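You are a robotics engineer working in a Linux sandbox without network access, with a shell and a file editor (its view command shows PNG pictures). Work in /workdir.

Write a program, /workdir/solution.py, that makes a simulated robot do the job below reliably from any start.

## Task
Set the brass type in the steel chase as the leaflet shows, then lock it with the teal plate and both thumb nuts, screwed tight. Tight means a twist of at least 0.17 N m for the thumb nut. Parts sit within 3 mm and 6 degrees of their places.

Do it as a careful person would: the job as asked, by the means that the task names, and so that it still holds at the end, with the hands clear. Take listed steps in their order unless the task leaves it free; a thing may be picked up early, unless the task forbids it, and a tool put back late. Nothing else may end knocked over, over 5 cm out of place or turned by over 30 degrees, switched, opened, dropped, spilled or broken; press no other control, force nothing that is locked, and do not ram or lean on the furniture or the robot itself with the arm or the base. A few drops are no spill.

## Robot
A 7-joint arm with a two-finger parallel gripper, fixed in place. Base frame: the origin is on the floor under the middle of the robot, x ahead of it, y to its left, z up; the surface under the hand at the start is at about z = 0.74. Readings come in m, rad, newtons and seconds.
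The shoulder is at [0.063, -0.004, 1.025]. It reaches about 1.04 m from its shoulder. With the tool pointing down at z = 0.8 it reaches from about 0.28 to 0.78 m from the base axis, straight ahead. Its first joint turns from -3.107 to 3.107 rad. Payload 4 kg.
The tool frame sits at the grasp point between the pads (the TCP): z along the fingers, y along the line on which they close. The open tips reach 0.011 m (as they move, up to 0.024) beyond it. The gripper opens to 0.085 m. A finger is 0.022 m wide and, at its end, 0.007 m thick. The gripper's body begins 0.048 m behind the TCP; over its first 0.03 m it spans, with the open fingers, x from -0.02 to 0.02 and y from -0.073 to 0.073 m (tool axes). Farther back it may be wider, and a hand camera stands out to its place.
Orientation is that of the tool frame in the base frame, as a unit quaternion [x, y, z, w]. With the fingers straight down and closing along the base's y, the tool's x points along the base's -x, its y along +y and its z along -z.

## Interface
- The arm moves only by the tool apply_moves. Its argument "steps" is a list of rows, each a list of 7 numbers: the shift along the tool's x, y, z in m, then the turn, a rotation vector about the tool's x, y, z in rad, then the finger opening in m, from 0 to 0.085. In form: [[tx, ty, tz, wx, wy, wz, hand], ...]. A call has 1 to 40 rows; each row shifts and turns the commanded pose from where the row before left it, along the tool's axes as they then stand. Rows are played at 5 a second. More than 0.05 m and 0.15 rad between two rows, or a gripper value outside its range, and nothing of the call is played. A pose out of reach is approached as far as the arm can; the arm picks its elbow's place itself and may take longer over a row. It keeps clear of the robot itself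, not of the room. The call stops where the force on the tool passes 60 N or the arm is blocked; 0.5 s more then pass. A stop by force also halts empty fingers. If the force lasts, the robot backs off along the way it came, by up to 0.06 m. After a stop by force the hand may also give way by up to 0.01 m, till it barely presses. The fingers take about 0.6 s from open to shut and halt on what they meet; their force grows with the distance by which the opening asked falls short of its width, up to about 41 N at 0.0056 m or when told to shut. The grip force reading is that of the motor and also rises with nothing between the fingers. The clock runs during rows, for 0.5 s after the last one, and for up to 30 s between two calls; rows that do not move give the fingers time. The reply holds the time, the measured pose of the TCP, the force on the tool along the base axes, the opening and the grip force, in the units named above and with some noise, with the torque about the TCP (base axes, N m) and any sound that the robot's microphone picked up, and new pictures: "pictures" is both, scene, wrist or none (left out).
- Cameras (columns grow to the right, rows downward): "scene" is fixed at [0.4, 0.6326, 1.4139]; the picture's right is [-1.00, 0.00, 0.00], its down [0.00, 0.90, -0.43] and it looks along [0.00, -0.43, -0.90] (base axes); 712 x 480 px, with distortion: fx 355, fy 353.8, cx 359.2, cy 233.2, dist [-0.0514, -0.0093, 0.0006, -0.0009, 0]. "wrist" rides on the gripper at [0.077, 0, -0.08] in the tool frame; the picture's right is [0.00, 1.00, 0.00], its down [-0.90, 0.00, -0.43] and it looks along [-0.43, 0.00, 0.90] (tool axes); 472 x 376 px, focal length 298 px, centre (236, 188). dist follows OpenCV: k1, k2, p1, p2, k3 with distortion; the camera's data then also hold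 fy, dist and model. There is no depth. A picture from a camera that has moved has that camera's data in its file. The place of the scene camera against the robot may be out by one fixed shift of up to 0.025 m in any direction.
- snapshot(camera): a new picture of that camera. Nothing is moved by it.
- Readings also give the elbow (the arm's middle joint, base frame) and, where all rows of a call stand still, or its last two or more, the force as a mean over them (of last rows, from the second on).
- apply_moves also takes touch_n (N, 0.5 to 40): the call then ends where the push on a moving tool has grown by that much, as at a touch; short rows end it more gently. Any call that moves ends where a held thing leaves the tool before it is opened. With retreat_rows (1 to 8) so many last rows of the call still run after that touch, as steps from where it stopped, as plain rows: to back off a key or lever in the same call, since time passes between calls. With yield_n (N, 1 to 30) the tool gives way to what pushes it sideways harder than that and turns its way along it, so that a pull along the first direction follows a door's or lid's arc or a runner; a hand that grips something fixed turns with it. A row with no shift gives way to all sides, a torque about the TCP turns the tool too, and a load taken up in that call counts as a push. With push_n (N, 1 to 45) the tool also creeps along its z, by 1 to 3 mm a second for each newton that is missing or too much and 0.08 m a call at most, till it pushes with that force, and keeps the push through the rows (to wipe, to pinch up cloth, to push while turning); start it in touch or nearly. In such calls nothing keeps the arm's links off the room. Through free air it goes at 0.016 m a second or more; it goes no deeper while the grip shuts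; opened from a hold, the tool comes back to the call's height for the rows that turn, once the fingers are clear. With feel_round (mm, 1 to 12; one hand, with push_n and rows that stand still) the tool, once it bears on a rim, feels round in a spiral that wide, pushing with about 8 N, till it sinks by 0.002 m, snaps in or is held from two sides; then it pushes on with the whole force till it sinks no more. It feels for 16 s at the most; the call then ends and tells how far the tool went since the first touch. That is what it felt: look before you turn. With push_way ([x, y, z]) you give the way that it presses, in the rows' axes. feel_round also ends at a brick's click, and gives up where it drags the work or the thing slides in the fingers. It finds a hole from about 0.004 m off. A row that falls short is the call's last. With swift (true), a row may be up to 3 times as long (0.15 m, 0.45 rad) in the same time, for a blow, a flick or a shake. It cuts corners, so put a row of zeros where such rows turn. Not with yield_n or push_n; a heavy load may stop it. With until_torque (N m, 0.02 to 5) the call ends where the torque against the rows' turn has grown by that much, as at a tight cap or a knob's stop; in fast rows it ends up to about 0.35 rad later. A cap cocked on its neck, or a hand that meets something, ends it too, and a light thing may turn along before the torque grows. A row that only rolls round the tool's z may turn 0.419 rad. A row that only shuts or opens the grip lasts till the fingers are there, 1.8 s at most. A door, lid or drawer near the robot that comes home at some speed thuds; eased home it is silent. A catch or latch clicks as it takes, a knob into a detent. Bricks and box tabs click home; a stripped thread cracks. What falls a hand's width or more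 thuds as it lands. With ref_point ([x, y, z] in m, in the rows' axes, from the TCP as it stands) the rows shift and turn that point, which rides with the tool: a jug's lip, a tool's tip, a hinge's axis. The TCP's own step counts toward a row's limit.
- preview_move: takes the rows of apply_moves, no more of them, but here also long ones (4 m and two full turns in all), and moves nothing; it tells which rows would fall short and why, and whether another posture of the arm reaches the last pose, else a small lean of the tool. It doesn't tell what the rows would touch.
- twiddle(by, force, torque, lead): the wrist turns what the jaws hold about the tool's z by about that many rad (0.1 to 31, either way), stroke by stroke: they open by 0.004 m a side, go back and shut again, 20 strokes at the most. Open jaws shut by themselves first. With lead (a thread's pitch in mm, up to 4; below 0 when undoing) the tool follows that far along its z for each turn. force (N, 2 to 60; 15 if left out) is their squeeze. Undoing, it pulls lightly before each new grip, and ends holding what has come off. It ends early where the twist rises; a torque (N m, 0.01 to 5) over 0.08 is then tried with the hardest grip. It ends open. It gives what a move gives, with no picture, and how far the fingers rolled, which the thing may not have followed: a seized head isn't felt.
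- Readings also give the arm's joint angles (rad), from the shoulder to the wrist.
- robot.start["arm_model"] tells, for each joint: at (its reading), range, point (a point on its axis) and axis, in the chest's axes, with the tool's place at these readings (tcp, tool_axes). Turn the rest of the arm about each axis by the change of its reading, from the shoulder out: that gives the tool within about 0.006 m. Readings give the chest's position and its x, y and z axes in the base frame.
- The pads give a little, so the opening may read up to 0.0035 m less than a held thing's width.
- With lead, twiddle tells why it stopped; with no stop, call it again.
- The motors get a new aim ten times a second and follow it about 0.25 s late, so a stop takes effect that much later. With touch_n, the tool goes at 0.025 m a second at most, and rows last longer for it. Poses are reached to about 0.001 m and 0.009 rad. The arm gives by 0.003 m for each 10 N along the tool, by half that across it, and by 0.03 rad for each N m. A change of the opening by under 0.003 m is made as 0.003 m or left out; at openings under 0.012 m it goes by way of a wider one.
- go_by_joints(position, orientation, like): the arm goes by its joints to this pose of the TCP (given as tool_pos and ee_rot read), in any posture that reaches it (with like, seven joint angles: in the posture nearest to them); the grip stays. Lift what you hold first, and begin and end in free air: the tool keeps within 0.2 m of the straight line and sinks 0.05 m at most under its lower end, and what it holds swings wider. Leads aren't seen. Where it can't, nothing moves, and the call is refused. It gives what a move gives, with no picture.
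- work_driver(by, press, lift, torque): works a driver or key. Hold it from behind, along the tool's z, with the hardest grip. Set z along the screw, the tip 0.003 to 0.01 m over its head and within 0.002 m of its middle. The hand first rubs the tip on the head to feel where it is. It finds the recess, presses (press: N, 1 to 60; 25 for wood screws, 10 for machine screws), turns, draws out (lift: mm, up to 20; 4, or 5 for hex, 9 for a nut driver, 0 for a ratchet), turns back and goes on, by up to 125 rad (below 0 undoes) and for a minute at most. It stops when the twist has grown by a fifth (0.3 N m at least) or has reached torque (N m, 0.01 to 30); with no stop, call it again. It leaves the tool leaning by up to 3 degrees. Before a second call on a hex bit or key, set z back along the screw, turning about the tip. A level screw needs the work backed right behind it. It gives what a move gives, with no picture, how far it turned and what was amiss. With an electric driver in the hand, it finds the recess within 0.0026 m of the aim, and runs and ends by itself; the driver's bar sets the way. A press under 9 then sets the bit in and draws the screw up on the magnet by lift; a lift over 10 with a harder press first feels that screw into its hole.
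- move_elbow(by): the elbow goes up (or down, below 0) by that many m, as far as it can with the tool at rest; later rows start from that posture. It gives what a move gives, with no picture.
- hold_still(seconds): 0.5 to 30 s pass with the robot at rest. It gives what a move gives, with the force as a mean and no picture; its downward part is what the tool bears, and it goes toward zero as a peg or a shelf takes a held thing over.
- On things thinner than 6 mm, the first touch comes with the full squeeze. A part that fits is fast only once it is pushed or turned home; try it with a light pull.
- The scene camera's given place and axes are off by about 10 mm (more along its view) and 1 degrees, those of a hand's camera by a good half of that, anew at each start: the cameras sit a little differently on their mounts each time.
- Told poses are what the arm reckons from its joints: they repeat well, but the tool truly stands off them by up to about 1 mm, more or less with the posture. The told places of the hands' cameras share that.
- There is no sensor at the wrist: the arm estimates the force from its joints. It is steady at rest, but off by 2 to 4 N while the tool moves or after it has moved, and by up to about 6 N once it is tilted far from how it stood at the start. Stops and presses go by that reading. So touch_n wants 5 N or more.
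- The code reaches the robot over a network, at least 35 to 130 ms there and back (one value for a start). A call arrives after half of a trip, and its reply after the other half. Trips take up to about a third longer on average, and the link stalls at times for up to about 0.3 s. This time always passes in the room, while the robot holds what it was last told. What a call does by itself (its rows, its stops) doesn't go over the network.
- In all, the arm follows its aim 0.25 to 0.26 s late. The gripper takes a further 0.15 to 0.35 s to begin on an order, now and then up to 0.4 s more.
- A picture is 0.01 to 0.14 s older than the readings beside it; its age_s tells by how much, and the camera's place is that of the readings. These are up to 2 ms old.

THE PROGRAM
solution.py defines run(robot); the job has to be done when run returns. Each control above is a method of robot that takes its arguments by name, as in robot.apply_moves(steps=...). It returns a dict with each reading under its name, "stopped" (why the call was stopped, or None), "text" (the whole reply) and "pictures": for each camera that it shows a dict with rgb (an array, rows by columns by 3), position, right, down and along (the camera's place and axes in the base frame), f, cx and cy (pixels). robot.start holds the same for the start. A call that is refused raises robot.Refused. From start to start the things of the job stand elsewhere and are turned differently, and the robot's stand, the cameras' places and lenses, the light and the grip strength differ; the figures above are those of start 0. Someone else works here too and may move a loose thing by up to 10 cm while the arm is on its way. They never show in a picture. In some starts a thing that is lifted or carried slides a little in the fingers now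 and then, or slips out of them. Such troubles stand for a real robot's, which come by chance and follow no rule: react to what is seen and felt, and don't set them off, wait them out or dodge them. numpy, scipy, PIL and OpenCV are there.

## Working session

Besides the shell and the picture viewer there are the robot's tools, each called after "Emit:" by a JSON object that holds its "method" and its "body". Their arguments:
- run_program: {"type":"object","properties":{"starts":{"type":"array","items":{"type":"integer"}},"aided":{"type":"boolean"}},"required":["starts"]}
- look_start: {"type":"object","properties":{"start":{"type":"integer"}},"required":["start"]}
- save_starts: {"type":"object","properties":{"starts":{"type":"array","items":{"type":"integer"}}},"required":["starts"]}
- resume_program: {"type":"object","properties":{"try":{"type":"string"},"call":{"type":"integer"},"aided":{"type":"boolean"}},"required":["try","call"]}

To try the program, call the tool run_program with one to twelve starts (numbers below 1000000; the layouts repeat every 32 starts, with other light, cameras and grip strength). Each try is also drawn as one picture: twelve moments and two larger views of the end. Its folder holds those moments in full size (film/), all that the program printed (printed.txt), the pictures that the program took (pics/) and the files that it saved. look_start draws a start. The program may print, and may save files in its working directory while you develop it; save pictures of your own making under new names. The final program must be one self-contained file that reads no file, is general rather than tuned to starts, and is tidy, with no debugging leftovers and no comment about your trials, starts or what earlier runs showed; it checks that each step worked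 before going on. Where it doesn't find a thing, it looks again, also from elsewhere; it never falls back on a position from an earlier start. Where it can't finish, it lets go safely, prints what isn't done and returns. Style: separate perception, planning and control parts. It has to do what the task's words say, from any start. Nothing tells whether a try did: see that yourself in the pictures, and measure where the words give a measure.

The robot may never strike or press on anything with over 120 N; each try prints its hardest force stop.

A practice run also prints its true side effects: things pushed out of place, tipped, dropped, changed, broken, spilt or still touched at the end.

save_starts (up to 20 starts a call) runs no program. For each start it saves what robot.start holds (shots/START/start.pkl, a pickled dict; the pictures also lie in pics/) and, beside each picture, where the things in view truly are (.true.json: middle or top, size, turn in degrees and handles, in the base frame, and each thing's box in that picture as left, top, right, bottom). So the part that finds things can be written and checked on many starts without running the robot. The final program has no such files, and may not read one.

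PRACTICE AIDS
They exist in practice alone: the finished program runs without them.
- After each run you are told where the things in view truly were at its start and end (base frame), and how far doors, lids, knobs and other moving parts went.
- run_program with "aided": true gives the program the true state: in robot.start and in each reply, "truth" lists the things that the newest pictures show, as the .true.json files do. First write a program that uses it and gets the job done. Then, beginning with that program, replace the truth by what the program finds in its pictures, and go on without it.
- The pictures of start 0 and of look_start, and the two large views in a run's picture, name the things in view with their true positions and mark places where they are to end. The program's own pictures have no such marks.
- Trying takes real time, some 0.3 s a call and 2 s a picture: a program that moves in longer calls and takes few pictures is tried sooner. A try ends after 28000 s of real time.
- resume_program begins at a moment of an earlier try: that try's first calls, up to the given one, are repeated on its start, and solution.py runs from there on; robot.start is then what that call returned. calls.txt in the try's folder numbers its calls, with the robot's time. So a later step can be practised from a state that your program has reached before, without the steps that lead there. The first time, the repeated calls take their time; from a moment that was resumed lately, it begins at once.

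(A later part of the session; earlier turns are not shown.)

View /workdir/pics/a.png

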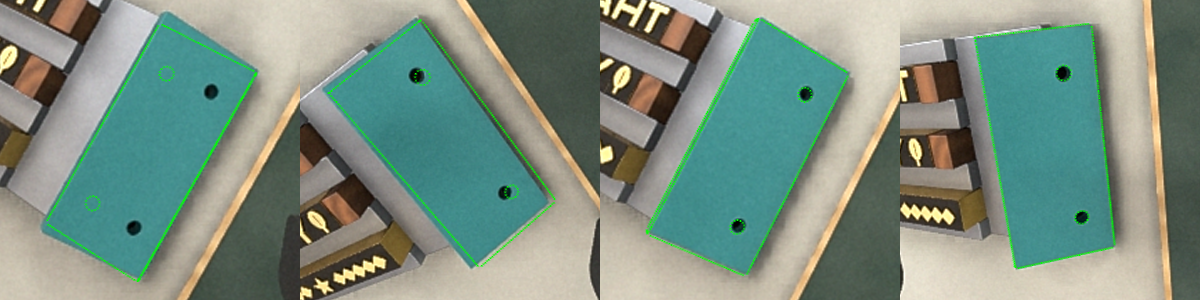

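```bash
cd /workdir; ls; wc -l src/*.py; ls dev; ls runs | tail -20; nproc; free -g
```

```text
dev
pics
runs
shots
solution.py
src
start0
   259 src/a_geometry.py
   168 src/b_shapes.py
   261 src/c_camera.py
   186 src/d_bench.py
   473 src/e_parts.py
   137 src/f_paths.py
   318 src/g_grasps.py
    73 src/h_arm.py
   213 src/i_hand.py
   222 src/j_job.py
  2310 total
__pycache__
base.py
build.py
cal007.pkl
cal008.pkl
cal009.pkl
cal009_old.pkl
cal1.py
cal2.py
cal3.py
cal4.py
cal5.py
close0.pkl
close1.pkl
close2.pkl
col.py
col2.pkl
col2.py
ed.py
fing0.py
g0.pkl
g1.pkl
hook.py
hook_old.py
lib.py
m1.py
m2.py
m3.py
m4.py
m5.py
mock.py
mock2.py
mock3.py
mont.py
n0.pkl
n1.pkl
o1.txt
o2.txt
parts0.pkl
parts1.pkl
parts11.pkl
parts15.pkl
parts17.pkl
parts18.pkl
parts27.pkl
parts45.pkl
parts62.pkl
parts9.pkl
poses007.pkl
shapefit.py
t1.py
t10.py
t11.py
t12.py
t13.py
t14.py
t15.py
t16.py
t17.py
t18.py
t19.py
t2.py
t20.py
t21.py
t22.py
t23.py
t24.py
t25.py
t3.py
t4.py
t5.py
t6.py
t7.py
t8.py
t9.py
tri.py
vis.py
world0.pkl
world1.pkl
world11.pkl
world15.pkl
world17.pkl
world18.pkl
world27.pkl
world45.pkl
world62.pkl
world9.pkl
x_ins.py
x_job.py
x_plate.py
x_survey.py
x_touch.py
x_tw.py
008_start27
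008_start9
009_start0
009_start1
009_start11
009_start15
009_start17
009_start18
009_start27
009_start45
009_start62
009_start9
010_start0
011_start0
012_start0
013_start0
014_start0
015_start0
015_start1
015_start9
2
               total        used        free      shared  buff/cache   available
Mem:               3           0           3           0           0           3
Swap:              0           0           0
```

```bash
cd /workdir; cat src/a_geometry.py src/b_shapes.py
```

```text
"""Set the brass type in the chase, lay the plate against it and screw both nuts tight.

Parts of this file: geometry and shapes, perception, planning, control, the job.
Lengths are in metres; poses are 4 x 4 matrices in the robot's base frame.
"""
import copy
import functools
import itertools

import cv2
import numpy as np
from scipy.spatial import cKDTree
from scipy.spatial.transform import Rotation

# =============================================================================
# Geometry
# =============================================================================

MM = 1e-3
UP = np.array([0.0, 0.0, 1.0])


def turn(vector):
    return Rotation.from_rotvec(vector).as_matrix()


def turn_vector(R):
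    return Rotation.from_matrix(R).as_rotvec()


def rot_x(a):
    c, s = np.cos(a), np.sin(a)
    return np.array([[1, 0, 0], [0, c, -s], [0, s, c]])


def rot_y(a):
    c, s = np.cos(a), np.sin(a)
    return np.array([[c, 0, s], [0, 1, 0], [-s, 0, c]])


def rot_z(a):
    c, s = np.cos(a), np.sin(a)
    return np.array([[c, -s, 0], [s, c, 0], [0, 0, 1]])


def wrap(angle):
    return (angle + np.pi) % (2 * np.pi) - np.pi


def pose(R=None, p=(0, 0, 0)):
    T = np.eye(4)
    T[:3, 3] = p
    if R is not None:
        T[:3, :3] = R
    return T


def shift(x=0.0, y=0.0, z=0.0):
    return pose(p=(x, y, z))


def nudge(step):
    """The pose of a shift and a rotation vector."""
    return pose(turn(step[3:6]), step[:3])


def inverse(T):
    return pose(T[:3, :3].T, -T[:3, :3].T @ T[:3, 3])


def carry(T, points):
    return np.asarray(points) @ T[:3, :3].T + T[:3, 3]


def heading(T):
    return np.arctan2(T[1, 0], T[0, 0])


def level(angle):
    return np.array([np.cos(angle), np.sin(angle), 0.0])


def squared_to(T, way):
    """The pose turned as little as can be so that one of its axes lies along a direction."""
    along = way @ T[:3, :3]
    axis = T[:3, abs(along).argmax()] * np.sign(along[abs(along).argmax()])
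    about = np.cross(axis, way)
    return pose(turn(about / np.sinc(np.arccos(min(axis @ way, 1)) / np.pi)) @ T[:3, :3], T[:3, 3])


def distance_across(a, b):
    return np.hypot(a[0] - b[0], a[1] - b[1])


def box(low, high, T=np.eye(4)):
    """A box as the pose of its middle and its half sizes."""
    low, high = np.array(low, float), np.array(high, float)
    return T @ pose(p=(low + high) / 2), abs(high - low) / 2


CORNERS = np.array(list(itertools.product((-1, 1), repeat=3)), float)


def pack(boxes):
    return np.array([T for T, _ in boxes]), np.array([half for _, half in boxes])


def gaps(Ta, half_a, Tb, half_b):
    """The gaps between pairs of boxes, along the axis that parts them best; below zero they overlap."""
    A, B = Ta[:, :3, :3].transpose(0, 2, 1), Tb[:, :3, :3].transpose(0, 2, 1)
    crossed = np.cross(A[:, :, None], B[:, None]).reshape(-1, 9, 3)
    sizes = np.linalg.norm(crossed, axis=2, keepdims=True)
    axes = np.concatenate([A, B, np.where(sizes > 0.05, crossed / (sizes + 1e-12), A[:, :1])], 1)
    apart = abs(axes @ (Tb[:, :3, 3:] - Ta[:, :3, 3:]))
    extents = abs(axes @ Ta[:, :3, :3]) @ half_a[..., None] + abs(axes @ Tb[:, :3, :3]) @ half_b[..., None]
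    return (apart - extents).max((1, 2))


def hidden(points, eye, boxes):
    """Which points lie behind one of the boxes, seen from eye."""
    out = np.zeros(len(points), bool)
    for T, half in boxes:
        start = (points - T[:3, 3]) @ T[:3, :3]
        way = (eye - T[:3, 3]) @ T[:3, :3] - start
        way = np.where(abs(way) < 1e-12, 1e-12, way)
        a, b = (3e-5 - half - start) / way, (half - 3e-5 - start) / way
        out |= np.maximum(np.minimum(a, b).max(1), 0) < np.minimum(np.maximum(a, b).min(1), 1)
    return out


def along_lines(lines, step):
    """Points on the lines, clear of their ends, with their directions and line numbers."""
    points, ways, numbers = [], [], []
    for k, (a, b) in enumerate(np.array(lines, float)):
        length = np.linalg.norm(b - a)
        margin = min(MM, length / 4)
        n = max(1, round((length - 2 * margin) / step))
        t = (margin + (np.arange(n) + 0.5) / n * (length - 2 * margin)) / length
        points.append(a + t[:, None] * (b - a))
        ways.append(np.tile((b - a) / length, (n, 1)))
        numbers += [k] * n
    return np.vstack(points), np.vstack(ways), np.array(numbers)


def loop_lines(loop, z):
    return [((*loop[i - 1], z), (*loop[i], z)) for i in range(len(loop))]


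# =============================================================================
# Shapes: the robot
# =============================================================================

DOWN = np.diag([-1.0, 1.0, -1.0])
SHOULDER = np.array([0.06, 0.0, 1.0248])
UPPER_ARM, FOREARM, HAND = 0.4207, 0.3144, 0.3095
WIDE_OPEN = 0.085
CAMERA_MOUNT = pose(np.array([[0, 1, 0], [-0.9029, 0, -0.4298], [-0.4298, 0, 0.9029]]).T, (0.0769, 0, -0.0795))
PAD_HALF, PAD_LENGTH = 0.011, 0.0374

# Knuckles, palm and wrist, the block on the palm's back, the camera and the housing above it.
HAND_BLOCKS = (((-0.02, -0.068, -0.1), (0.02, 0.068, -0.045)), ((-0.044, -0.044, -0.36), (0.044, 0.044, -0.078)),
               ((-0.058, -0.025, -0.145), (0, 0.025, -0.095)), ((0.04, -0.02, -0.125), (0.105, 0.02, -0.068)),
               ((0, -0.05, -0.185), (0.08, 0.05, -0.135)))


def tip_reach(opening):
    """How far the finger tips stand beyond the TCP."""
    return 0.024 - 0.05715 + np.sqrt(0.05715 ** 2 - (opening / 2 - 0.0062) ** 2)


def finger_boxes(opening, T=np.eye(4), margin=0.0):
    """Both fingers: pad, the rib behind it and the links above."""
    tip, m, boxes = tip_reach(opening), margin, []
    for s in (-1, 1):
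        y = opening / 2
        boxes += [box((-PAD_HALF - m, s * (y - m / 3), tip - 0.04), (PAD_HALF + m, s * (y + 0.0075 + m), tip + m), T),
                  box((-0.008 - m, s * (y + 0.004), tip - 0.04), (0.008 + m, s * (y + 0.012 + m), tip - 0.007 + m), T),
                  box((-0.019 - m, s * (y - m / 3), tip - 0.09), (0.019 + m, s * (y + 0.032 + m), tip - 0.031 + m), T)]
    return boxes


def hand_boxes(opening):
    return finger_boxes(opening) + [box(low, high) for low, high in HAND_BLOCKS]


def finger_lines(opening):
    """The edges of the pads that the wrist camera sees."""
    tip, lines = tip_reach(opening), []
    top, w = tip - PAD_LENGTH, PAD_HALF
    for s in (-1, 1):
        face, front, inner, outer = [s * (opening / 2 + d * MM) for d in (-0.42, 0, 0.8, 5.85)]
        lines += [((w, inner, top), (w, inner, tip - 0.004)), ((w, outer, top), (w, outer, tip - 0.004)),
                  ((w, inner, top), (w, outer, top)), ((-w, face, top), (-w, face, tip - 0.004)),
                  ((-0.007, face, tip), (0.007, face, tip)),
                  ((0.0095, front, tip - 0.0018), (0.0095, outer, tip - 0.0018))]
    return np.array(lines) + (0.7 * MM, 0, 0)


def joint_angles(T):
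    """The joints for this tool pose with the elbow up, or None where it is out of reach."""
    wrist = T[:3, 3] - HAND * T[:3, 2] - SHOULDER
    d = np.linalg.norm(wrist)
    if not UPPER_ARM - FOREARM < d < UPPER_ARM + FOREARM:
        return None
    elbow = np.pi - np.arccos((UPPER_ARM ** 2 + FOREARM ** 2 - d * d) / (2 * UPPER_ARM * FOREARM))
    lift = np.arccos(wrist[2] / d) - np.arccos((UPPER_ARM ** 2 + d * d - FOREARM ** 2) / (2 * UPPER_ARM * d))
    pan = np.arctan2(wrist[1], wrist[0])
    M = (rot_z(pan) @ rot_y(lift + elbow)).T @ T[:3, :3] @ np.diag([-1.0, -1.0, 1.0])
    return np.array([pan, lift, 0, elbow, -np.arctan2(M[1, 2], M[0, 2]), np.arccos(np.clip(M[2, 2], -1, 1)),
                     -np.arctan2(M[2, 1], -M[2, 0])])


def joint_room(T):
    """How far the joints stay from their limits, a stretched arm and a straight wrist at this pose."""
    q = joint_angles(T)
    if q is None:
        return -1.0
    return min(q[3] - 0.25, 2.53 - q[3], q[5] - 0.15, 2.04 - q[5], 2.4 - abs(q[4]), (3.0 - abs(q[6])) / 2)


def reachable(T):
    return joint_room(T) > 0.1


# =============================================================================
# Shapes: the chase (x along the channels from their closed end, z up from their floor)
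# =============================================================================

TABLE_Z = 0.74
CHASE_BACK, RAIL_END, CHASE_END, CHASE_HALF = 0.0112, 0.1232, 0.1805, 0.0595
ROW_PITCH, CHANNEL, RAIL_HEIGHT, CHASE_BASE = 0.03775, 0.0215, 0.008, 0.012
CHASE_MIDDLE = ((CHASE_END - CHASE_BACK) / 2, 0, 0)
STUD_X, STUD_Y, STUD_RADIUS, STUD_HEIGHT = 0.1627, 0.03715, 0.003, 0.018


def chase_shape():
    """The chase's edges and the boxes that it is made of."""
    ys = [-CHASE_HALF] + [k * ROW_PITCH + s * CHANNEL / 2 for k in (-1, 0, 1) for s in (-1, 1)] + [CHASE_HALF]
    top = [(-CHASE_BACK, ys[0])]
    for i in range(0, 8, 2):
        top += [(0, ys[i - 1]), (0, ys[i])] if i else []
        top += [(RAIL_END, ys[i]), (RAIL_END, ys[i + 1])]
    top += [(-CHASE_BACK, ys[-1])]
    apron = [(RAIL_END, ys[0]), (CHASE_END, ys[0]), (CHASE_END, ys[-1]), (RAIL_END, ys[-1])]
    lines = loop_lines(top, RAIL_HEIGHT) + loop_lines(top, -0.4 * MM)[2:-1] + loop_lines(apron, -0.7 * MM)[1:]
    boxes = [((-CHASE_BACK, ys[0], -CHASE_BASE), (CHASE_END, ys[-1], 0)),
             ((-CHASE_BACK, ys[0], -MM), (0, ys[-1], RAIL_HEIGHT))]
    boxes += [((-MM, ys[i], -MM), (RAIL_END, ys[i + 1], RAIL_HEIGHT)) for i in range(0, 8, 2)]
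    return lines, boxes


CHASE_LINES, CHASE_BLOCKS = chase_shape()
STUD_BLOCKS = [((STUD_X - STUD_RADIUS, y - STUD_RADIUS, 0), (STUD_X + STUD_RADIUS, y + STUD_RADIUS, STUD_HEIGHT))
               for y in (STUD_Y, -STUD_Y)]
CHASE_EDGES = along_lines(CHASE_LINES, 3 * MM)


def chase_boxes(chase):
    return [box(low, high, chase) for low, high in CHASE_BLOCKS + STUD_BLOCKS]


# =============================================================================
# Shapes: the parts (origin in the middle, x along the row, y glyph-up, z out of the face)
# =============================================================================

BRASS, WOOD, TEAL, FACE, GLYPH, BLACK, TABLE, MAT, RIM = range(9)
DEPTH, DIE_HEIGHT, RELIEF = 0.020, 0.023, 0.003
MAT_HEIGHT = 0.006
LEAFLET_WIDTH, LEAFLET_HEIGHT = 0.43, 0.33
PLATE_SIZE, HOLE_X, HOLE_RADIUS = (0.0538, 0.1159, 0.0098), 0.011, 0.00355
NUT_RADIUS, NUT_HEIGHT, NUT_WALL, BORE_RADIUS = 0.0121, 0.0117, 0.010, 0.0031


def arc(x, y, a, b, start, end, n):
    return [(x + a * np.cos(t), y + b * np.sin(t)) for t in np.radians(np.linspace(start, end, n))]


def mirrored(half):
    return half + [(-x, y) for x, y in half[::-1] if x]


def half_turned(half):
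    return half + [(-x, -y) for x, y in half]


# The width of each die and the outlines of its glyph as it looks from above, in millimetres.
GLYPHS = {
    "K": (18.4, [[(7.8, -8), (7.8, 8), (4.3, 8), (4.3, 1.3), (-3.5, 8), (-7.8, 8), (-1.2, 1.2), (-7.8, -8),
                  (-3.8, -8), (1.6, -0.8), (4.3, -3), (4.3, -8)]]),
    "N": (19.9, [half_turned([(8.4, -8), (8.4, 8), (5.4, 8), (-5.1, -2.6), (-5.1, 8)])]),
    "A": (19.7, [mirrored([(3.5, -4.7), (4.7, -8), (8.3, -8), (2.1, 8)]), [(-2.1, -1.3), (0, 4.3), (2.1, -1.3)]]),
    "H": (20.4, [mirrored([(5.3, -1.7), (5.3, -8), (8.7, -8), (8.7, 8), (5.3, 8), (5.3, 1.7)])]),
    "T": (16.3, [mirrored([(1.7, -8), (1.7, 4.7), (6.7, 4.7), (6.7, 8)])]),
    "U": (21.6, [arc(0, -1, 9.2, 7, 180, 360, 11) + [(9.2, 8), (5.8, 8)] + arc(0, -1, 5.8, 3.6, 360, 180, 9)
                 + [(-5.8, 8), (-9.2, 8)]]),
    "O": (20.8, [arc(0, 0, 8.9, 8, 0, 340, 18), arc(0, 0, 5.5, 4.8, 340, 0, 18)]),
    "Y": (18.9, [mirrored([(1.6, -8), (1.6, -1), (8.3, 8), (4.2, 8), (0, 2.3)])]),
    "heart": (15.9, [mirrored([(0, -6.3), (1.9, -3.8)] + arc(3.1, 2.6, 3.25, 4.1, -35, 150, 7) + [(0, 4)])]),
    "leaf": (17.6, [[(0.85, -7.9)] + arc(0, 1.9, 4.55, 6.4, -79, 259, 14) + [(-0.85, -7.9)],
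                    [(-0.35, -3), (0.35, -3), (0.35, 5.5), (-0.35, 5.5)]]),
    "star": (17.9, [[(r * np.cos(t), r * np.sin(t) - 0.6)
                     for r, t in zip((7.9, 3.3) * 5, np.radians(90 + 36 * np.arange(10)))]]),
    "border": (52.4, [half_turned([(23, 0), (17.9, 5.15), (13.4, 0.7), (8.9, 5.15), (4.5, 0.7), (0, 5.15),
                                   (-4.5, 0.7), (-8.9, 5.15), (-13.4, 0.7), (-17.9, 5.15)])]),
}


def face_points(low, high, step):
    """Points spread over the faces of a box, with their normals and areas."""
    low, high = np.array(low), np.array(high)
    points, normals, areas = [], [], []
    for axis, side in itertools.product(range(3), (-1, 1)):
        counts = np.where(np.arange(3) == axis, 1, np.ceil((high - low) / step)).astype(int)
        cells = (np.indices(counts).reshape(3, -1).T + 0.5) / counts
        cells[:, axis] = side > 0
        points.append(low + cells * (high - low))
        normals += [side * np.eye(3)[axis]] * len(cells)
        areas += [np.prod(np.delete(high - low, axis)) / len(cells)] * len(cells)
    return np.vstack(points), np.array(normals), np.array(areas)


def box_lines(low, high):
    loop = [(low[0], low[1]), (high[0], low[1]), (high[0], high[1]), (low[0], high[1])]
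    return loop_lines(loop, high[2]) + loop_lines(loop, low[2]) + [((*p, low[2]), (*p, high[2])) for p in loop]


def circle_lines(x, y, z, radius, n):
    radius /= np.cos(np.pi / n)
    return loop_lines(arc(x, y, radius, radius, 0, 360 - 360 / n, n), z)


class Kind:
    """The shape and look of one kind of part.

    turns are the rotations that leave it as it was; rests are the ways in which it can lie.
    """

    def __init__(self, name, size, material, glyph=None, turns=(np.eye(3),), rests=(np.eye(3),)):
        self.name, self.size, self.material = name, np.array(size), material
        self.glyph, self.turns, self.rests = glyph, turns, rests
        self.half = self.size / 2
        self.body = (-self.half, self.half - RELIEF * UP * (glyph is not None))
        self.coarse_skin, self.fine_skin = [self.skin(max(self.size) ** 0.5 * k) for k in (0.036, 0.014)]
        self.edges = along_lines(self.lines(), 1.2 * MM)

    def skin(self, step):
        points, normals, areas = face_points(*self.body, step)
        materials = np.full(len(points), self.material)
        if self.glyph is not None:
            materials[normals[:, 2] > 0] = FACE
        return points, normals, areas, materials

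    def lines(self):
        bevel = 0.2 * MM * (self.material == WOOD)
        lines = box_lines(self.body[0] + bevel, self.body[1] - bevel)
        for loop in self.glyph or []:
            lines += loop_lines(np.array(loop) * MM, self.half[2])
        return lines

    def blocks(self):
        return [self.body]


class Plate(Kind):
    def lines(self):
        return box_lines(*self.body) + [line for s in (-1, 1)
                                        for line in circle_lines(HOLE_X, s * STUD_Y, self.half[2], HOLE_RADIUS, 14)]


class Nut(Kind):
    def skin(self, step):
        points, normals, areas = face_points(self.body[0] + (NUT_HEIGHT - NUT_WALL) * UP, self.body[1], step)
        radii = np.hypot(points[:, 0], points[:, 1])
        wall = normals[:, 2] == 0
        normals[wall, :2] = points[wall, :2] / radii[wall, None]
        points[wall, :2] = normals[wall, :2] * NUT_RADIUS
        areas[wall] *= np.pi / 4
        keep = wall | ((radii < NUT_RADIUS) & (radii > BORE_RADIUS))
        return points[keep], normals[keep], areas[keep], np.full(keep.sum(), self.material)

    def lines(self):
        return circle_lines(0, 0, self.half[2], NUT_RADIUS, 36) + circle_lines(0, 0, self.half[2], BORE_RADIUS, 14)

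    def blocks(self):
        return []


def make_kinds():
    same, half_turn = np.eye(3), rot_z(np.pi)
    on_sides = (same, rot_x(np.pi), rot_x(np.pi / 2), rot_x(-np.pi / 2), rot_y(np.pi / 2), rot_y(-np.pi / 2))
    flips = (same, rot_x(np.pi), rot_y(np.pi), half_turn)
    kinds = [Kind(name, (width * MM, DEPTH, DIE_HEIGHT), BRASS, loops, rests=on_sides[:4 if name == "border" else 6])
             for name, (width, loops) in GLYPHS.items()]
    kinds += [Kind("spacer", (0.014, DEPTH, DEPTH), WOOD, turns=[rot_x(a) @ f for a in (0, np.pi / 2) for f in flips],
                   rests=(same, rot_y(np.pi / 2))),
              Plate("plate", PLATE_SIZE, TEAL, turns=flips[:2]),
              Nut("nut", (2 * NUT_RADIUS, 2 * NUT_RADIUS, NUT_HEIGHT), BRASS,
                  turns=[rot_z(a) for a in np.radians(np.arange(0, 360, 20))])]
    kinds = {kind.name: kind for kind in kinds}
    for name in ("H", "N", "O", "border"):
        kinds[name].turns = (same, half_turn)
    return kinds


KINDS = make_kinds()

# The forme as the leaflet sets it: each row from the closed end of its channel on.
ROWS = (("spacer", "K", "N", "A", "H", "T", "spacer"),
        ("spacer", "heart", "U", "O", "Y", "leaf", "spacer"),
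        ("border", "star", "border"))


def make_places():
    """Each kind of part with its pose in the chase, in the leaflet's order."""
    places = []
    for number, row in enumerate(ROWS):
        x = 0.0
        for kind in map(KINDS.get, row):
            places.append((kind, shift(x + kind.half[0], (1 - number) * ROW_PITCH, kind.half[2])))
            x += kind.size[0]
    places.append((KINDS["plate"], shift(STUD_X - HOLE_X, 0, PLATE_SIZE[2] / 2)))
    return places + [(KINDS["nut"], shift(STUD_X, s * STUD_Y, PLATE_SIZE[2] + NUT_HEIGHT / 2)) for s in (1, -1)]


PLACES = make_places()
TYPE_COUNT = sum(map(len, ROWS))
PLACE_SLACK, PLACE_TURN = 2 * MM, np.radians(5)
```

```bash
cd /workdir; cat src/i_hand.py src/j_job.py
```

```text
# =============================================================================
# Control: handling parts
# =============================================================================

ENTRY_GAP = 2.5 * MM
TIGHT_TORQUE, THREAD_PITCH = 0.25, 1.0


class Mishap(Exception):
    """A step did not work. Round point, if one is given, things may no longer lie as they were seen."""

    def __init__(self, what, point=None):
        super().__init__(what)
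        self.point = point


class Hand:
    """The arm at work on the bench. held is the part between the fingers, in the tool's frame."""

    def __init__(self, arm, world):
        self.arm, self.world = arm, world
        self.held, self.grasp, self.width = None, None, 0.0

    @property
    def shapes(self):
        return hand_shapes(round(max(self.arm.aim, self.arm.opening), 3), self.held)

    def above(self, T):
        return lifted(T, self.shapes, self.world)

    def is_free(self, T):
        return air_limits(self.world).clearance(T, self.shapes) > 3 * MM

    def check(self, went_well, doing):
        """Raise a Mishap if the held part has left the fingers or the arm was stopped."""
        arm = self.arm
        if self.held and not went_well:
            arm.play([], rest=2)
        if self.held and arm.opening < self.width - 4 * MM:
            name, self.held = self.held.kind.name, None
            raise Mishap(f"the {name} slipped out of the fingers", arm.T[:3, 3])
        if not went_well:
            raise Mishap(f"the arm was stopped while {doing}")

    def rise(self):
        top = self.above(self.arm.T)
        if top[2, 3] > self.arm.T[2, 3] + 2 * MM:
            self.check(self.arm.move(top, step=0.015), "rising")

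    def travel(self, goal, opening=None):
        """Go through the air to a pose, and open or shut empty jaws on the way."""
        self.rise()
        self.arm.square_elbow()
        if opening is not None:
            self.arm.aim = opening
        route = plan_route(self.arm.T, goal, self.shapes, self.world)
        if route is None:
            raise Mishap("there is no free way")
        self.check(self.arm.move(*route, step=0.03 if self.held else 0.045), "travelling")

    def lower(self, goal, touch=12.0):
        """Go straight to a pose near things. Returns whether nothing was in the way."""
        went_well = self.arm.move(goal, step=0.005, touch_n=touch)
        self.check(True, "lowering")
        return went_well

    def steady(self, goal, slack=0.3 * MM):
        """Take out what the last move left of its error."""
        for _ in range(2):
            if distance_across(self.arm.T[:3, 3], goal[:3, 3]) > slack:
                self.check(self.arm.move(goal, rest=1), "lining up")

    def let_go(self, spare):
        self.held = None
        self.arm.grip(self.width + spare)

    def hover_over(self, part, grasp):
        """Stand over a grasp and check in a picture that the part is there. Returns the grasp on it as seen."""
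        world = self.world
        start = pose(p=0.02 * approach(grasp.goal)) @ grasp.goal
        self.travel(lifted(start, hand_shapes(grasp.opening), world), grasp.opening)
        slack = levelly(2 * MM, 0.1) if part.flat else freely(MM, 0.03)
        seen = confirm(grasp.part, [self.arm.look()], world.bench, world.parts(part), slack)
        if seen is None:
            raise Mishap(f"the {part.kind.name} is not where it was seen", part.p)
        return grasp.on(seen)

    def take(self, part, grasp):
        arm, name = self.arm, part.kind.name
        grasp = self.hover_over(part, grasp)
        self.world.setbacks.append(grasp.goal)
        if not self.lower(grasp.goal):
            raise Mishap(f"the fingers met something on their way to the {name}", part.p)
        arm.grip(grasp.width - 8 * MM)
        if abs(arm.opening - grasp.width) > (2.5 if part.known else 5) * MM:
            arm.grip(grasp.opening)
            raise Mishap(f"the fingers did not shut on the {name}", part.p)
        T = squared_to(inverse(arm.T) @ grasp.part.T, np.array([0.0, 1.0, 0.0]))
        T[1, 3] = 0.0
        self.held, self.grasp, self.width = grasp.part.at(T), grasp, arm.opening
        self.world.loose.remove(part)
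        self.check(arm.move(pose(p=0.015 * approach(arm.T)) @ arm.T, step=0.005), "lifting")
        self.rise()
        self.world.setbacks.pop()

    def put_down(self, end):
        """Stand the held part where end lies."""
        goal = end.T @ inverse(self.held.T)
        self.travel(self.above(goal))
        if not self.lower(shift(z=-2 * MM) @ goal) and self.arm.T[2, 3] > goal[2, 3] + 0.012:
            raise Mishap(f"the spot for the {end.kind.name} is not free", end.p)
        self.let_go(self.grasp.spare)
        self.world.loose.append(end)
        self.rise()

    def drag(self, plate, press, end):
        """Press the finger tips on the plate and slide it."""
        arm = self.arm
        press = self.hover_over(plate, press)
        self.lower(shift(z=2 * MM) @ press.goal)
        arm.play([], rest=5, push_n=10, push_way=(arm.T[:3, :3].T @ -UP).tolist())
        slide = end.T @ inverse(plate.T) @ arm.T
        arm.move(slide, step=0.006, push_n=10, push_way=(arm.T[:3, :3].T @ -UP).tolist())
        plate.T = end.T
        self.rise()

    def bring(self, place):
        """Hold the part over its place, and see how it sits in the fingers and where the chase stands."""
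        world = self.world
        self.travel(self.above(shift(z=0.012) @ world.chase @ place @ inverse(self.held.T)))
        view = self.arm.look()
        self.check(True, "looking")
        expected = self.held.at(view.tool @ self.held.T)
        slack = np.array([2 * MM, 0.2 * MM, 1.5 * MM, 0.005, 0.06, 0.005])
        seen = confirm(expected, [view], world.bench, [], slack, view.tool[:3, :3])
        if seen is not None:
            self.held = seen.at(inverse(view.tool) @ seen.T)
        if seen is None or not holds_well(self.held, self.grasp):
            raise Mishap(f"the {expected.kind.name} has slid in the fingers")
        if not world.refit_chase([view], levelly(1.5 * MM, 0.02), [seen]):
            raise Mishap("the chase is not where it was seen")

    def over_place(self, place, height, gap=0.0):
        """The tool pose that holds the part at a height over its place and a gap short of it."""
        return self.world.chase @ shift(gap, 0, height) @ place @ inverse(self.held.T)

    def height_over(self, place):
        return self.arm.T[2, 3] - self.over_place(place, 0.0)[2, 3]

    def set_type(self, place):
        """Lower a die or spacer into its channel and push it home."""
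        arm, chase = self.arm, self.world.chase
        self.bring(shift(x=ENTRY_GAP) @ place)
        mouth = self.over_place(place, RAIL_HEIGHT + 2.5 * MM, ENTRY_GAP)
        if not self.lower(mouth):
            raise Mishap("something is in the way in the chase", carry(self.world.chase, place[:3, 3]))
        self.steady(mouth, 0.4 * MM)
        arm.push(-5.5 * MM * UP, step=2 * MM, rest=1)
        for aside in (1, -2, 3, -4):
            if self.height_over(place) > RAIL_HEIGHT - 1.2 * MM:
                arm.push(aside * MM * self.world.chase[:3, 1], rest=1)
        self.check(True, "entering")
        if self.height_over(place) > RAIL_HEIGHT - 1.2 * MM:
            raise Mishap("the part does not enter its channel", carry(self.world.chase, place[:3, 3]))
        self.lower(self.over_place(place, -MM, ENTRY_GAP), touch=15)
        self.check(arm.push(-(ENTRY_GAP + 1.5 * MM) * chase[:3, 0], rest=1), "pushing home")
        self.let_go(5.5 * MM)
        self.rise()

    def find_studs(self, place, rim):
        """Lower the held plate or nut onto the studs, whose tops it meets at a height over its place."""
        self.bring(place)
        goal = self.over_place(place, rim + 1.5 * MM)
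        if not self.lower(goal):
            raise Mishap("something lies on the studs", goal[:3, 3])
        self.steady(goal)
        self.arm.play([], rest=10, push_n=6, feel_round=2.5)
        self.check(True, "feeling for the studs")
        if self.height_over(place) > rim - 1.2 * MM:
            raise Mishap(f"the {self.held.kind.name} did not go onto the thread")

    def lay_plate(self, place):
        """Start the plate on the studs, let it slide down and press it onto the chase's floor."""
        arm, world = self.arm, self.world
        self.find_studs(place, STUD_HEIGHT)
        self.let_go(8 * MM)
        self.rise()
        opening = 0.045
        R = arm.T[:3, :3] @ rot_z(np.pi / 2)
        top = carry(world.chase, (STUD_X, 0, PLATE_SIZE[2] + tip_reach(opening)))
        press = max((pose(R, top), pose(R @ rot_z(np.pi), top)), key=joint_room)
        self.travel(self.above(shift(z=0.02) @ press), opening)
        self.lower(shift(z=-2 * MM) @ press)
        seated = arm.T[2, 3] < press[2, 3] + 1.5 * MM
        self.rise()
        if not seated:
            raise Mishap("the plate does not go down", top)

    def screw_on(self, place):
        """Start a nut on its stud and turn it until it bears on the plate with the tightening torque."""
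        arm = self.arm
        self.find_studs(place, STUD_HEIGHT - PLATE_SIZE[2])
        seat = self.over_place(place, 0.0)[2, 3]
        self.held = None
        tight = False
        for _ in range(6):
            tight = arm.twiddle(4 * np.pi, THREAD_PITCH, TIGHT_TORQUE)
            if tight or arm.T[2, 3] < seat - 3 * MM:
                break
        self.rise()
        return tight


# =============================================================================
# The job
# =============================================================================

class GiveUp(Exception):
    """The job cannot be finished."""


def find_chase(arm):
    """Look over the table from high up. Returns the pictures and the chase's rough pose."""
    views = []
    for reach, bearings in ((0.55, (0.5, 0.15, -0.2)), (0.45, (-0.35, 0.0, 0.35)), (0.62, (0.35, 0.0, -0.25))):
        for way in bearings:
            T = viewpoint(SHOULDER * (1, 1, 0) + reach * level(way) + TABLE_Z * UP, 0.39, way + np.pi)
            if arm.move(T) if views else arm.go_by_joints(T):
                views.append(arm.look())
        if not views:
            continue
        arm.camera.mount = rough_mount(views)
        for view in views:
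            view.mount_at(arm.camera.mount)
        score, chase = max(map(rough_chase, views), key=lambda match: match[0])
        if score > 0.16:
            return views, chase
    raise GiveUp("the chase was not found")


def get_bearings(arm):
    """Find the chase and the leaflet, and calibrate the camera. Returns the world and the chase's pictures."""
    high_views, chase = find_chase(arm)
    middle = carry(chase, CHASE_MIDDLE)
    for aside in (-0.25, -0.08, 0.08, 0.25):
        T = plan_view(middle + (0.22, aside, 0.07), 0.36, 0.45, 0.0, arm.joints, lambda T: T[2, 3] > TABLE_Z + 0.27)
        if T is not None and arm.move(T):
            high_views.append(arm.look())
    world = World(Bench(chase, find_leaflet(high_views, TABLE_Z)))
    hand, views = Hand(arm, world), []
    for yaw, slant, distance in ((90, 0.44, 0.17), (90, 0.1, 0.24), (132, 0.35, 0.22), (180, 0.44, 0.22),
                                 (222, 0.44, 0.22), (270, 0.1, 0.22), (270, 0.44, 0.17), (320, 0.44, 0.22)):
        T = viewpoint(middle, distance, np.radians(yaw), slant)
        if reachable(T) and hand.is_free(T):
            hand.travel(T)
            views.append(arm.look())
    for _, chase in sorted(map(rough_chase, views[1::2]), key=lambda match: -match[0]):
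        mount, focal = arm.camera.mount, arm.camera.focal
        chase, share = calibrate(views, high_views, chase)
        if share > 0.7:
            world.bench = Bench(chase, find_leaflet(high_views, chase[2, 3] - CHASE_BASE))
            return world, views
        arm.camera.mount, arm.camera.focal = mount, focal
    raise GiveUp("the chase could not be measured")


class Job:
    """Fills the places one after another: look, plan, act, check."""

    ATTEMPTS = 30

    def __init__(self, arm, world):
        self.arm, self.world = arm, world
        self.hand = Hand(arm, world)
        self.surveys = 0

    def look_at(self, point, distance, slant=0.0, directions=(0.0,)):
        """Pictures of a point from those of the directions that the hand can get to."""
        views = []
        for toward in directions:
            T = plan_view(point, distance, slant, toward, self.arm.joints, self.is_free_for_view)
            if T is not None:
                try:
                    self.hand.travel(T, WIDE_OPEN)
                except Mishap:
                    continue
                views.append(self.arm.look())
        return views

    def is_free_for_view(self, T):
        return air_limits(self.world).clearance(T, hand_shapes(WIDE_OPEN)) > 3 * MM

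    def sweep(self):
        """Pictures of the whole bench; each further sweep looks from another side."""
        bench, views = self.world.bench, []
        slant, toward = 0.4 * (self.surveys > 0), 2.1 * self.surveys
        self.surveys += 1
        for ahead, asides in ((0.125, np.linspace(0.36, -0.38, 6)), (0.0, np.linspace(-0.42, 0.42, 7)),
                              (-0.125, np.linspace(0.36, -0.38, 6))):
            for aside in asides:
                views += self.look_at(bench.middle + (ahead, aside, -CHASE_BASE), 0.25, slant, [toward])
        return views

    def first_survey(self, chase_views):
        world, views = self.world, self.sweep()
        seeing = [view for view in views if view.sees(world.bench.middle)]
        chase, _ = calibrate(chase_views + seeing, [view for view in views if view not in seeing], world.chase)
        world.bench = Bench(chase, world.bench.leaflet)
        self.arm.camera.table_colour = table_colour(views)
        world.bench.find_boards(views)
        world.update(views)

    def search(self, point):
        """Look anew at all that lies within a hand's breadth of a point."""
        spot = np.array([*point[:2], self.world.bench.table])
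        views = self.look_at(spot, 0.27, 0.4, bearing(spot) + np.radians((0, 90, 180, 270)))
        if len(views) > 1:
            self.world.update(views, spot, 0.13)

    def examine(self, part):
        """Look closely at a part from several sides. Returns it as it lies now."""
        if part.known:
            slant, directions = 0.6, bearing(part.p) + np.radians((0, 120, 240))
        else:
            flat = squared_to(part.T, UP)
            side = flat[:3, abs(flat[2, :3]).argmin()]
            slant, directions = 0.85, np.arctan2(side[1], side[0]) + np.radians((0, 90, 180, 270))
        views = self.look_at(part.p, 0.14 + 0.7 * max(part.kind.size), slant, directions)
        self.world.update(views, part.p, 0.03)
        seen = self.world.part_at(part.p, 0.02)
        if seen is None:
            raise Mishap(f"the {part.kind.name} is not where it was seen", part.p)
        return seen

    def rearrange(self, part, place):
        """Turn or shift a part, or else one of its neighbours."""
        hand, world = self.hand, self.world
        move = plan_rearranging(part, place, world)
        if move is None and part.kind.name == "plate":
            slide = plan_dragging(part, world)
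            if slide is not None:
                return hand.drag(part, *slide)
        if move is None:
            part, move = plan_clearing(part, world) or (part, None)
        if move is None:
            world.setbacks.append(part.T)
            raise Mishap(f"there is no way to take the {part.kind.name}")
        hand.take(part, move[0])
        hand.put_down(move[1])

    def fit(self, part, grasp, number):
        hand, world = self.hand, self.world
        kind, place = PLACES[number]
        hand.take(part, grasp)
        if kind.name == "nut":
            if not hand.screw_on(place):
                raise Mishap("the nut did not get tight", world.in_place(number).p)
        elif kind.name == "plate":
            hand.lay_plate(place)
        else:
            hand.set_type(place)
        home = world.in_place(number)
        seen = confirm(home, [self.arm.look()], world.bench, world.parts(), levelly(2 * MM, 0.05))
        if seen is not None and world.sits_in(seen, number):
            world.filled.add(number)
        else:
            world.loose.append(home)

    def advance(self, number):
        """Do one thing toward filling a place."""
        hand, world = self.hand, self.world
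        kind, place = PLACES[number]
        part = in_the_way(number, world) or choose_part(kind, world)
        if part is None:
            if self.surveys > 4:
                raise GiveUp(f"no {kind.name} was found")
            return world.update(self.sweep())
        part = self.examine(part)
        if world.sits_in(part, number):
            world.loose.remove(part)
            return world.filled.add(number)
        if part.known and part.kind is not kind:
            if part is in_the_way(number, world):
                self.rearrange(part, next(T for other, T in PLACES if other is part.kind))
            return
        grasp = plan_fitting(part, place, world, surroundings(world, part))
        if grasp is not None and world.setbacks_near(grasp.goal) < 2:
            self.fit(part, grasp, number)
        else:
            self.rearrange(part, place)

    def empty_hand(self):
        """Stand down whatever the hand still holds."""
        hand, world = self.hand, self.world
        for _ in range(3):
            if hand.held is None:
                return
            end = plan_standing_down(hand.held, hand.grasp, self.arm.T, world)
            try:
                hand.put_down(end)
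            except Mishap as mishap:
                print("Trouble:", mishap)
                world.setbacks.append(end.T)
        if hand.held is not None:
            raise GiveUp("a part could not be put down")

    def recover(self, mishap):
        self.empty_hand()
        if mishap.point is not None:
            self.search(mishap.point)

    def fill(self, number):
        for _ in range(self.ATTEMPTS):
            try:
                self.advance(number)
            except Mishap as mishap:
                print("Trouble:", mishap)
                self.recover(mishap)
            if number in self.world.filled:
                return
        raise GiveUp(f"the {PLACES[number][0].name} would not go into its place")

    def work(self):
        while len(self.world.filled) < len(PLACES):
            self.fill(min(set(range(len(PLACES))) - self.world.filled))


def run(robot):
    arm = Arm(robot)
    world, chase_views = get_bearings(arm)
    job = Job(arm, world)
    job.first_survey(chase_views)
    job.work()
```

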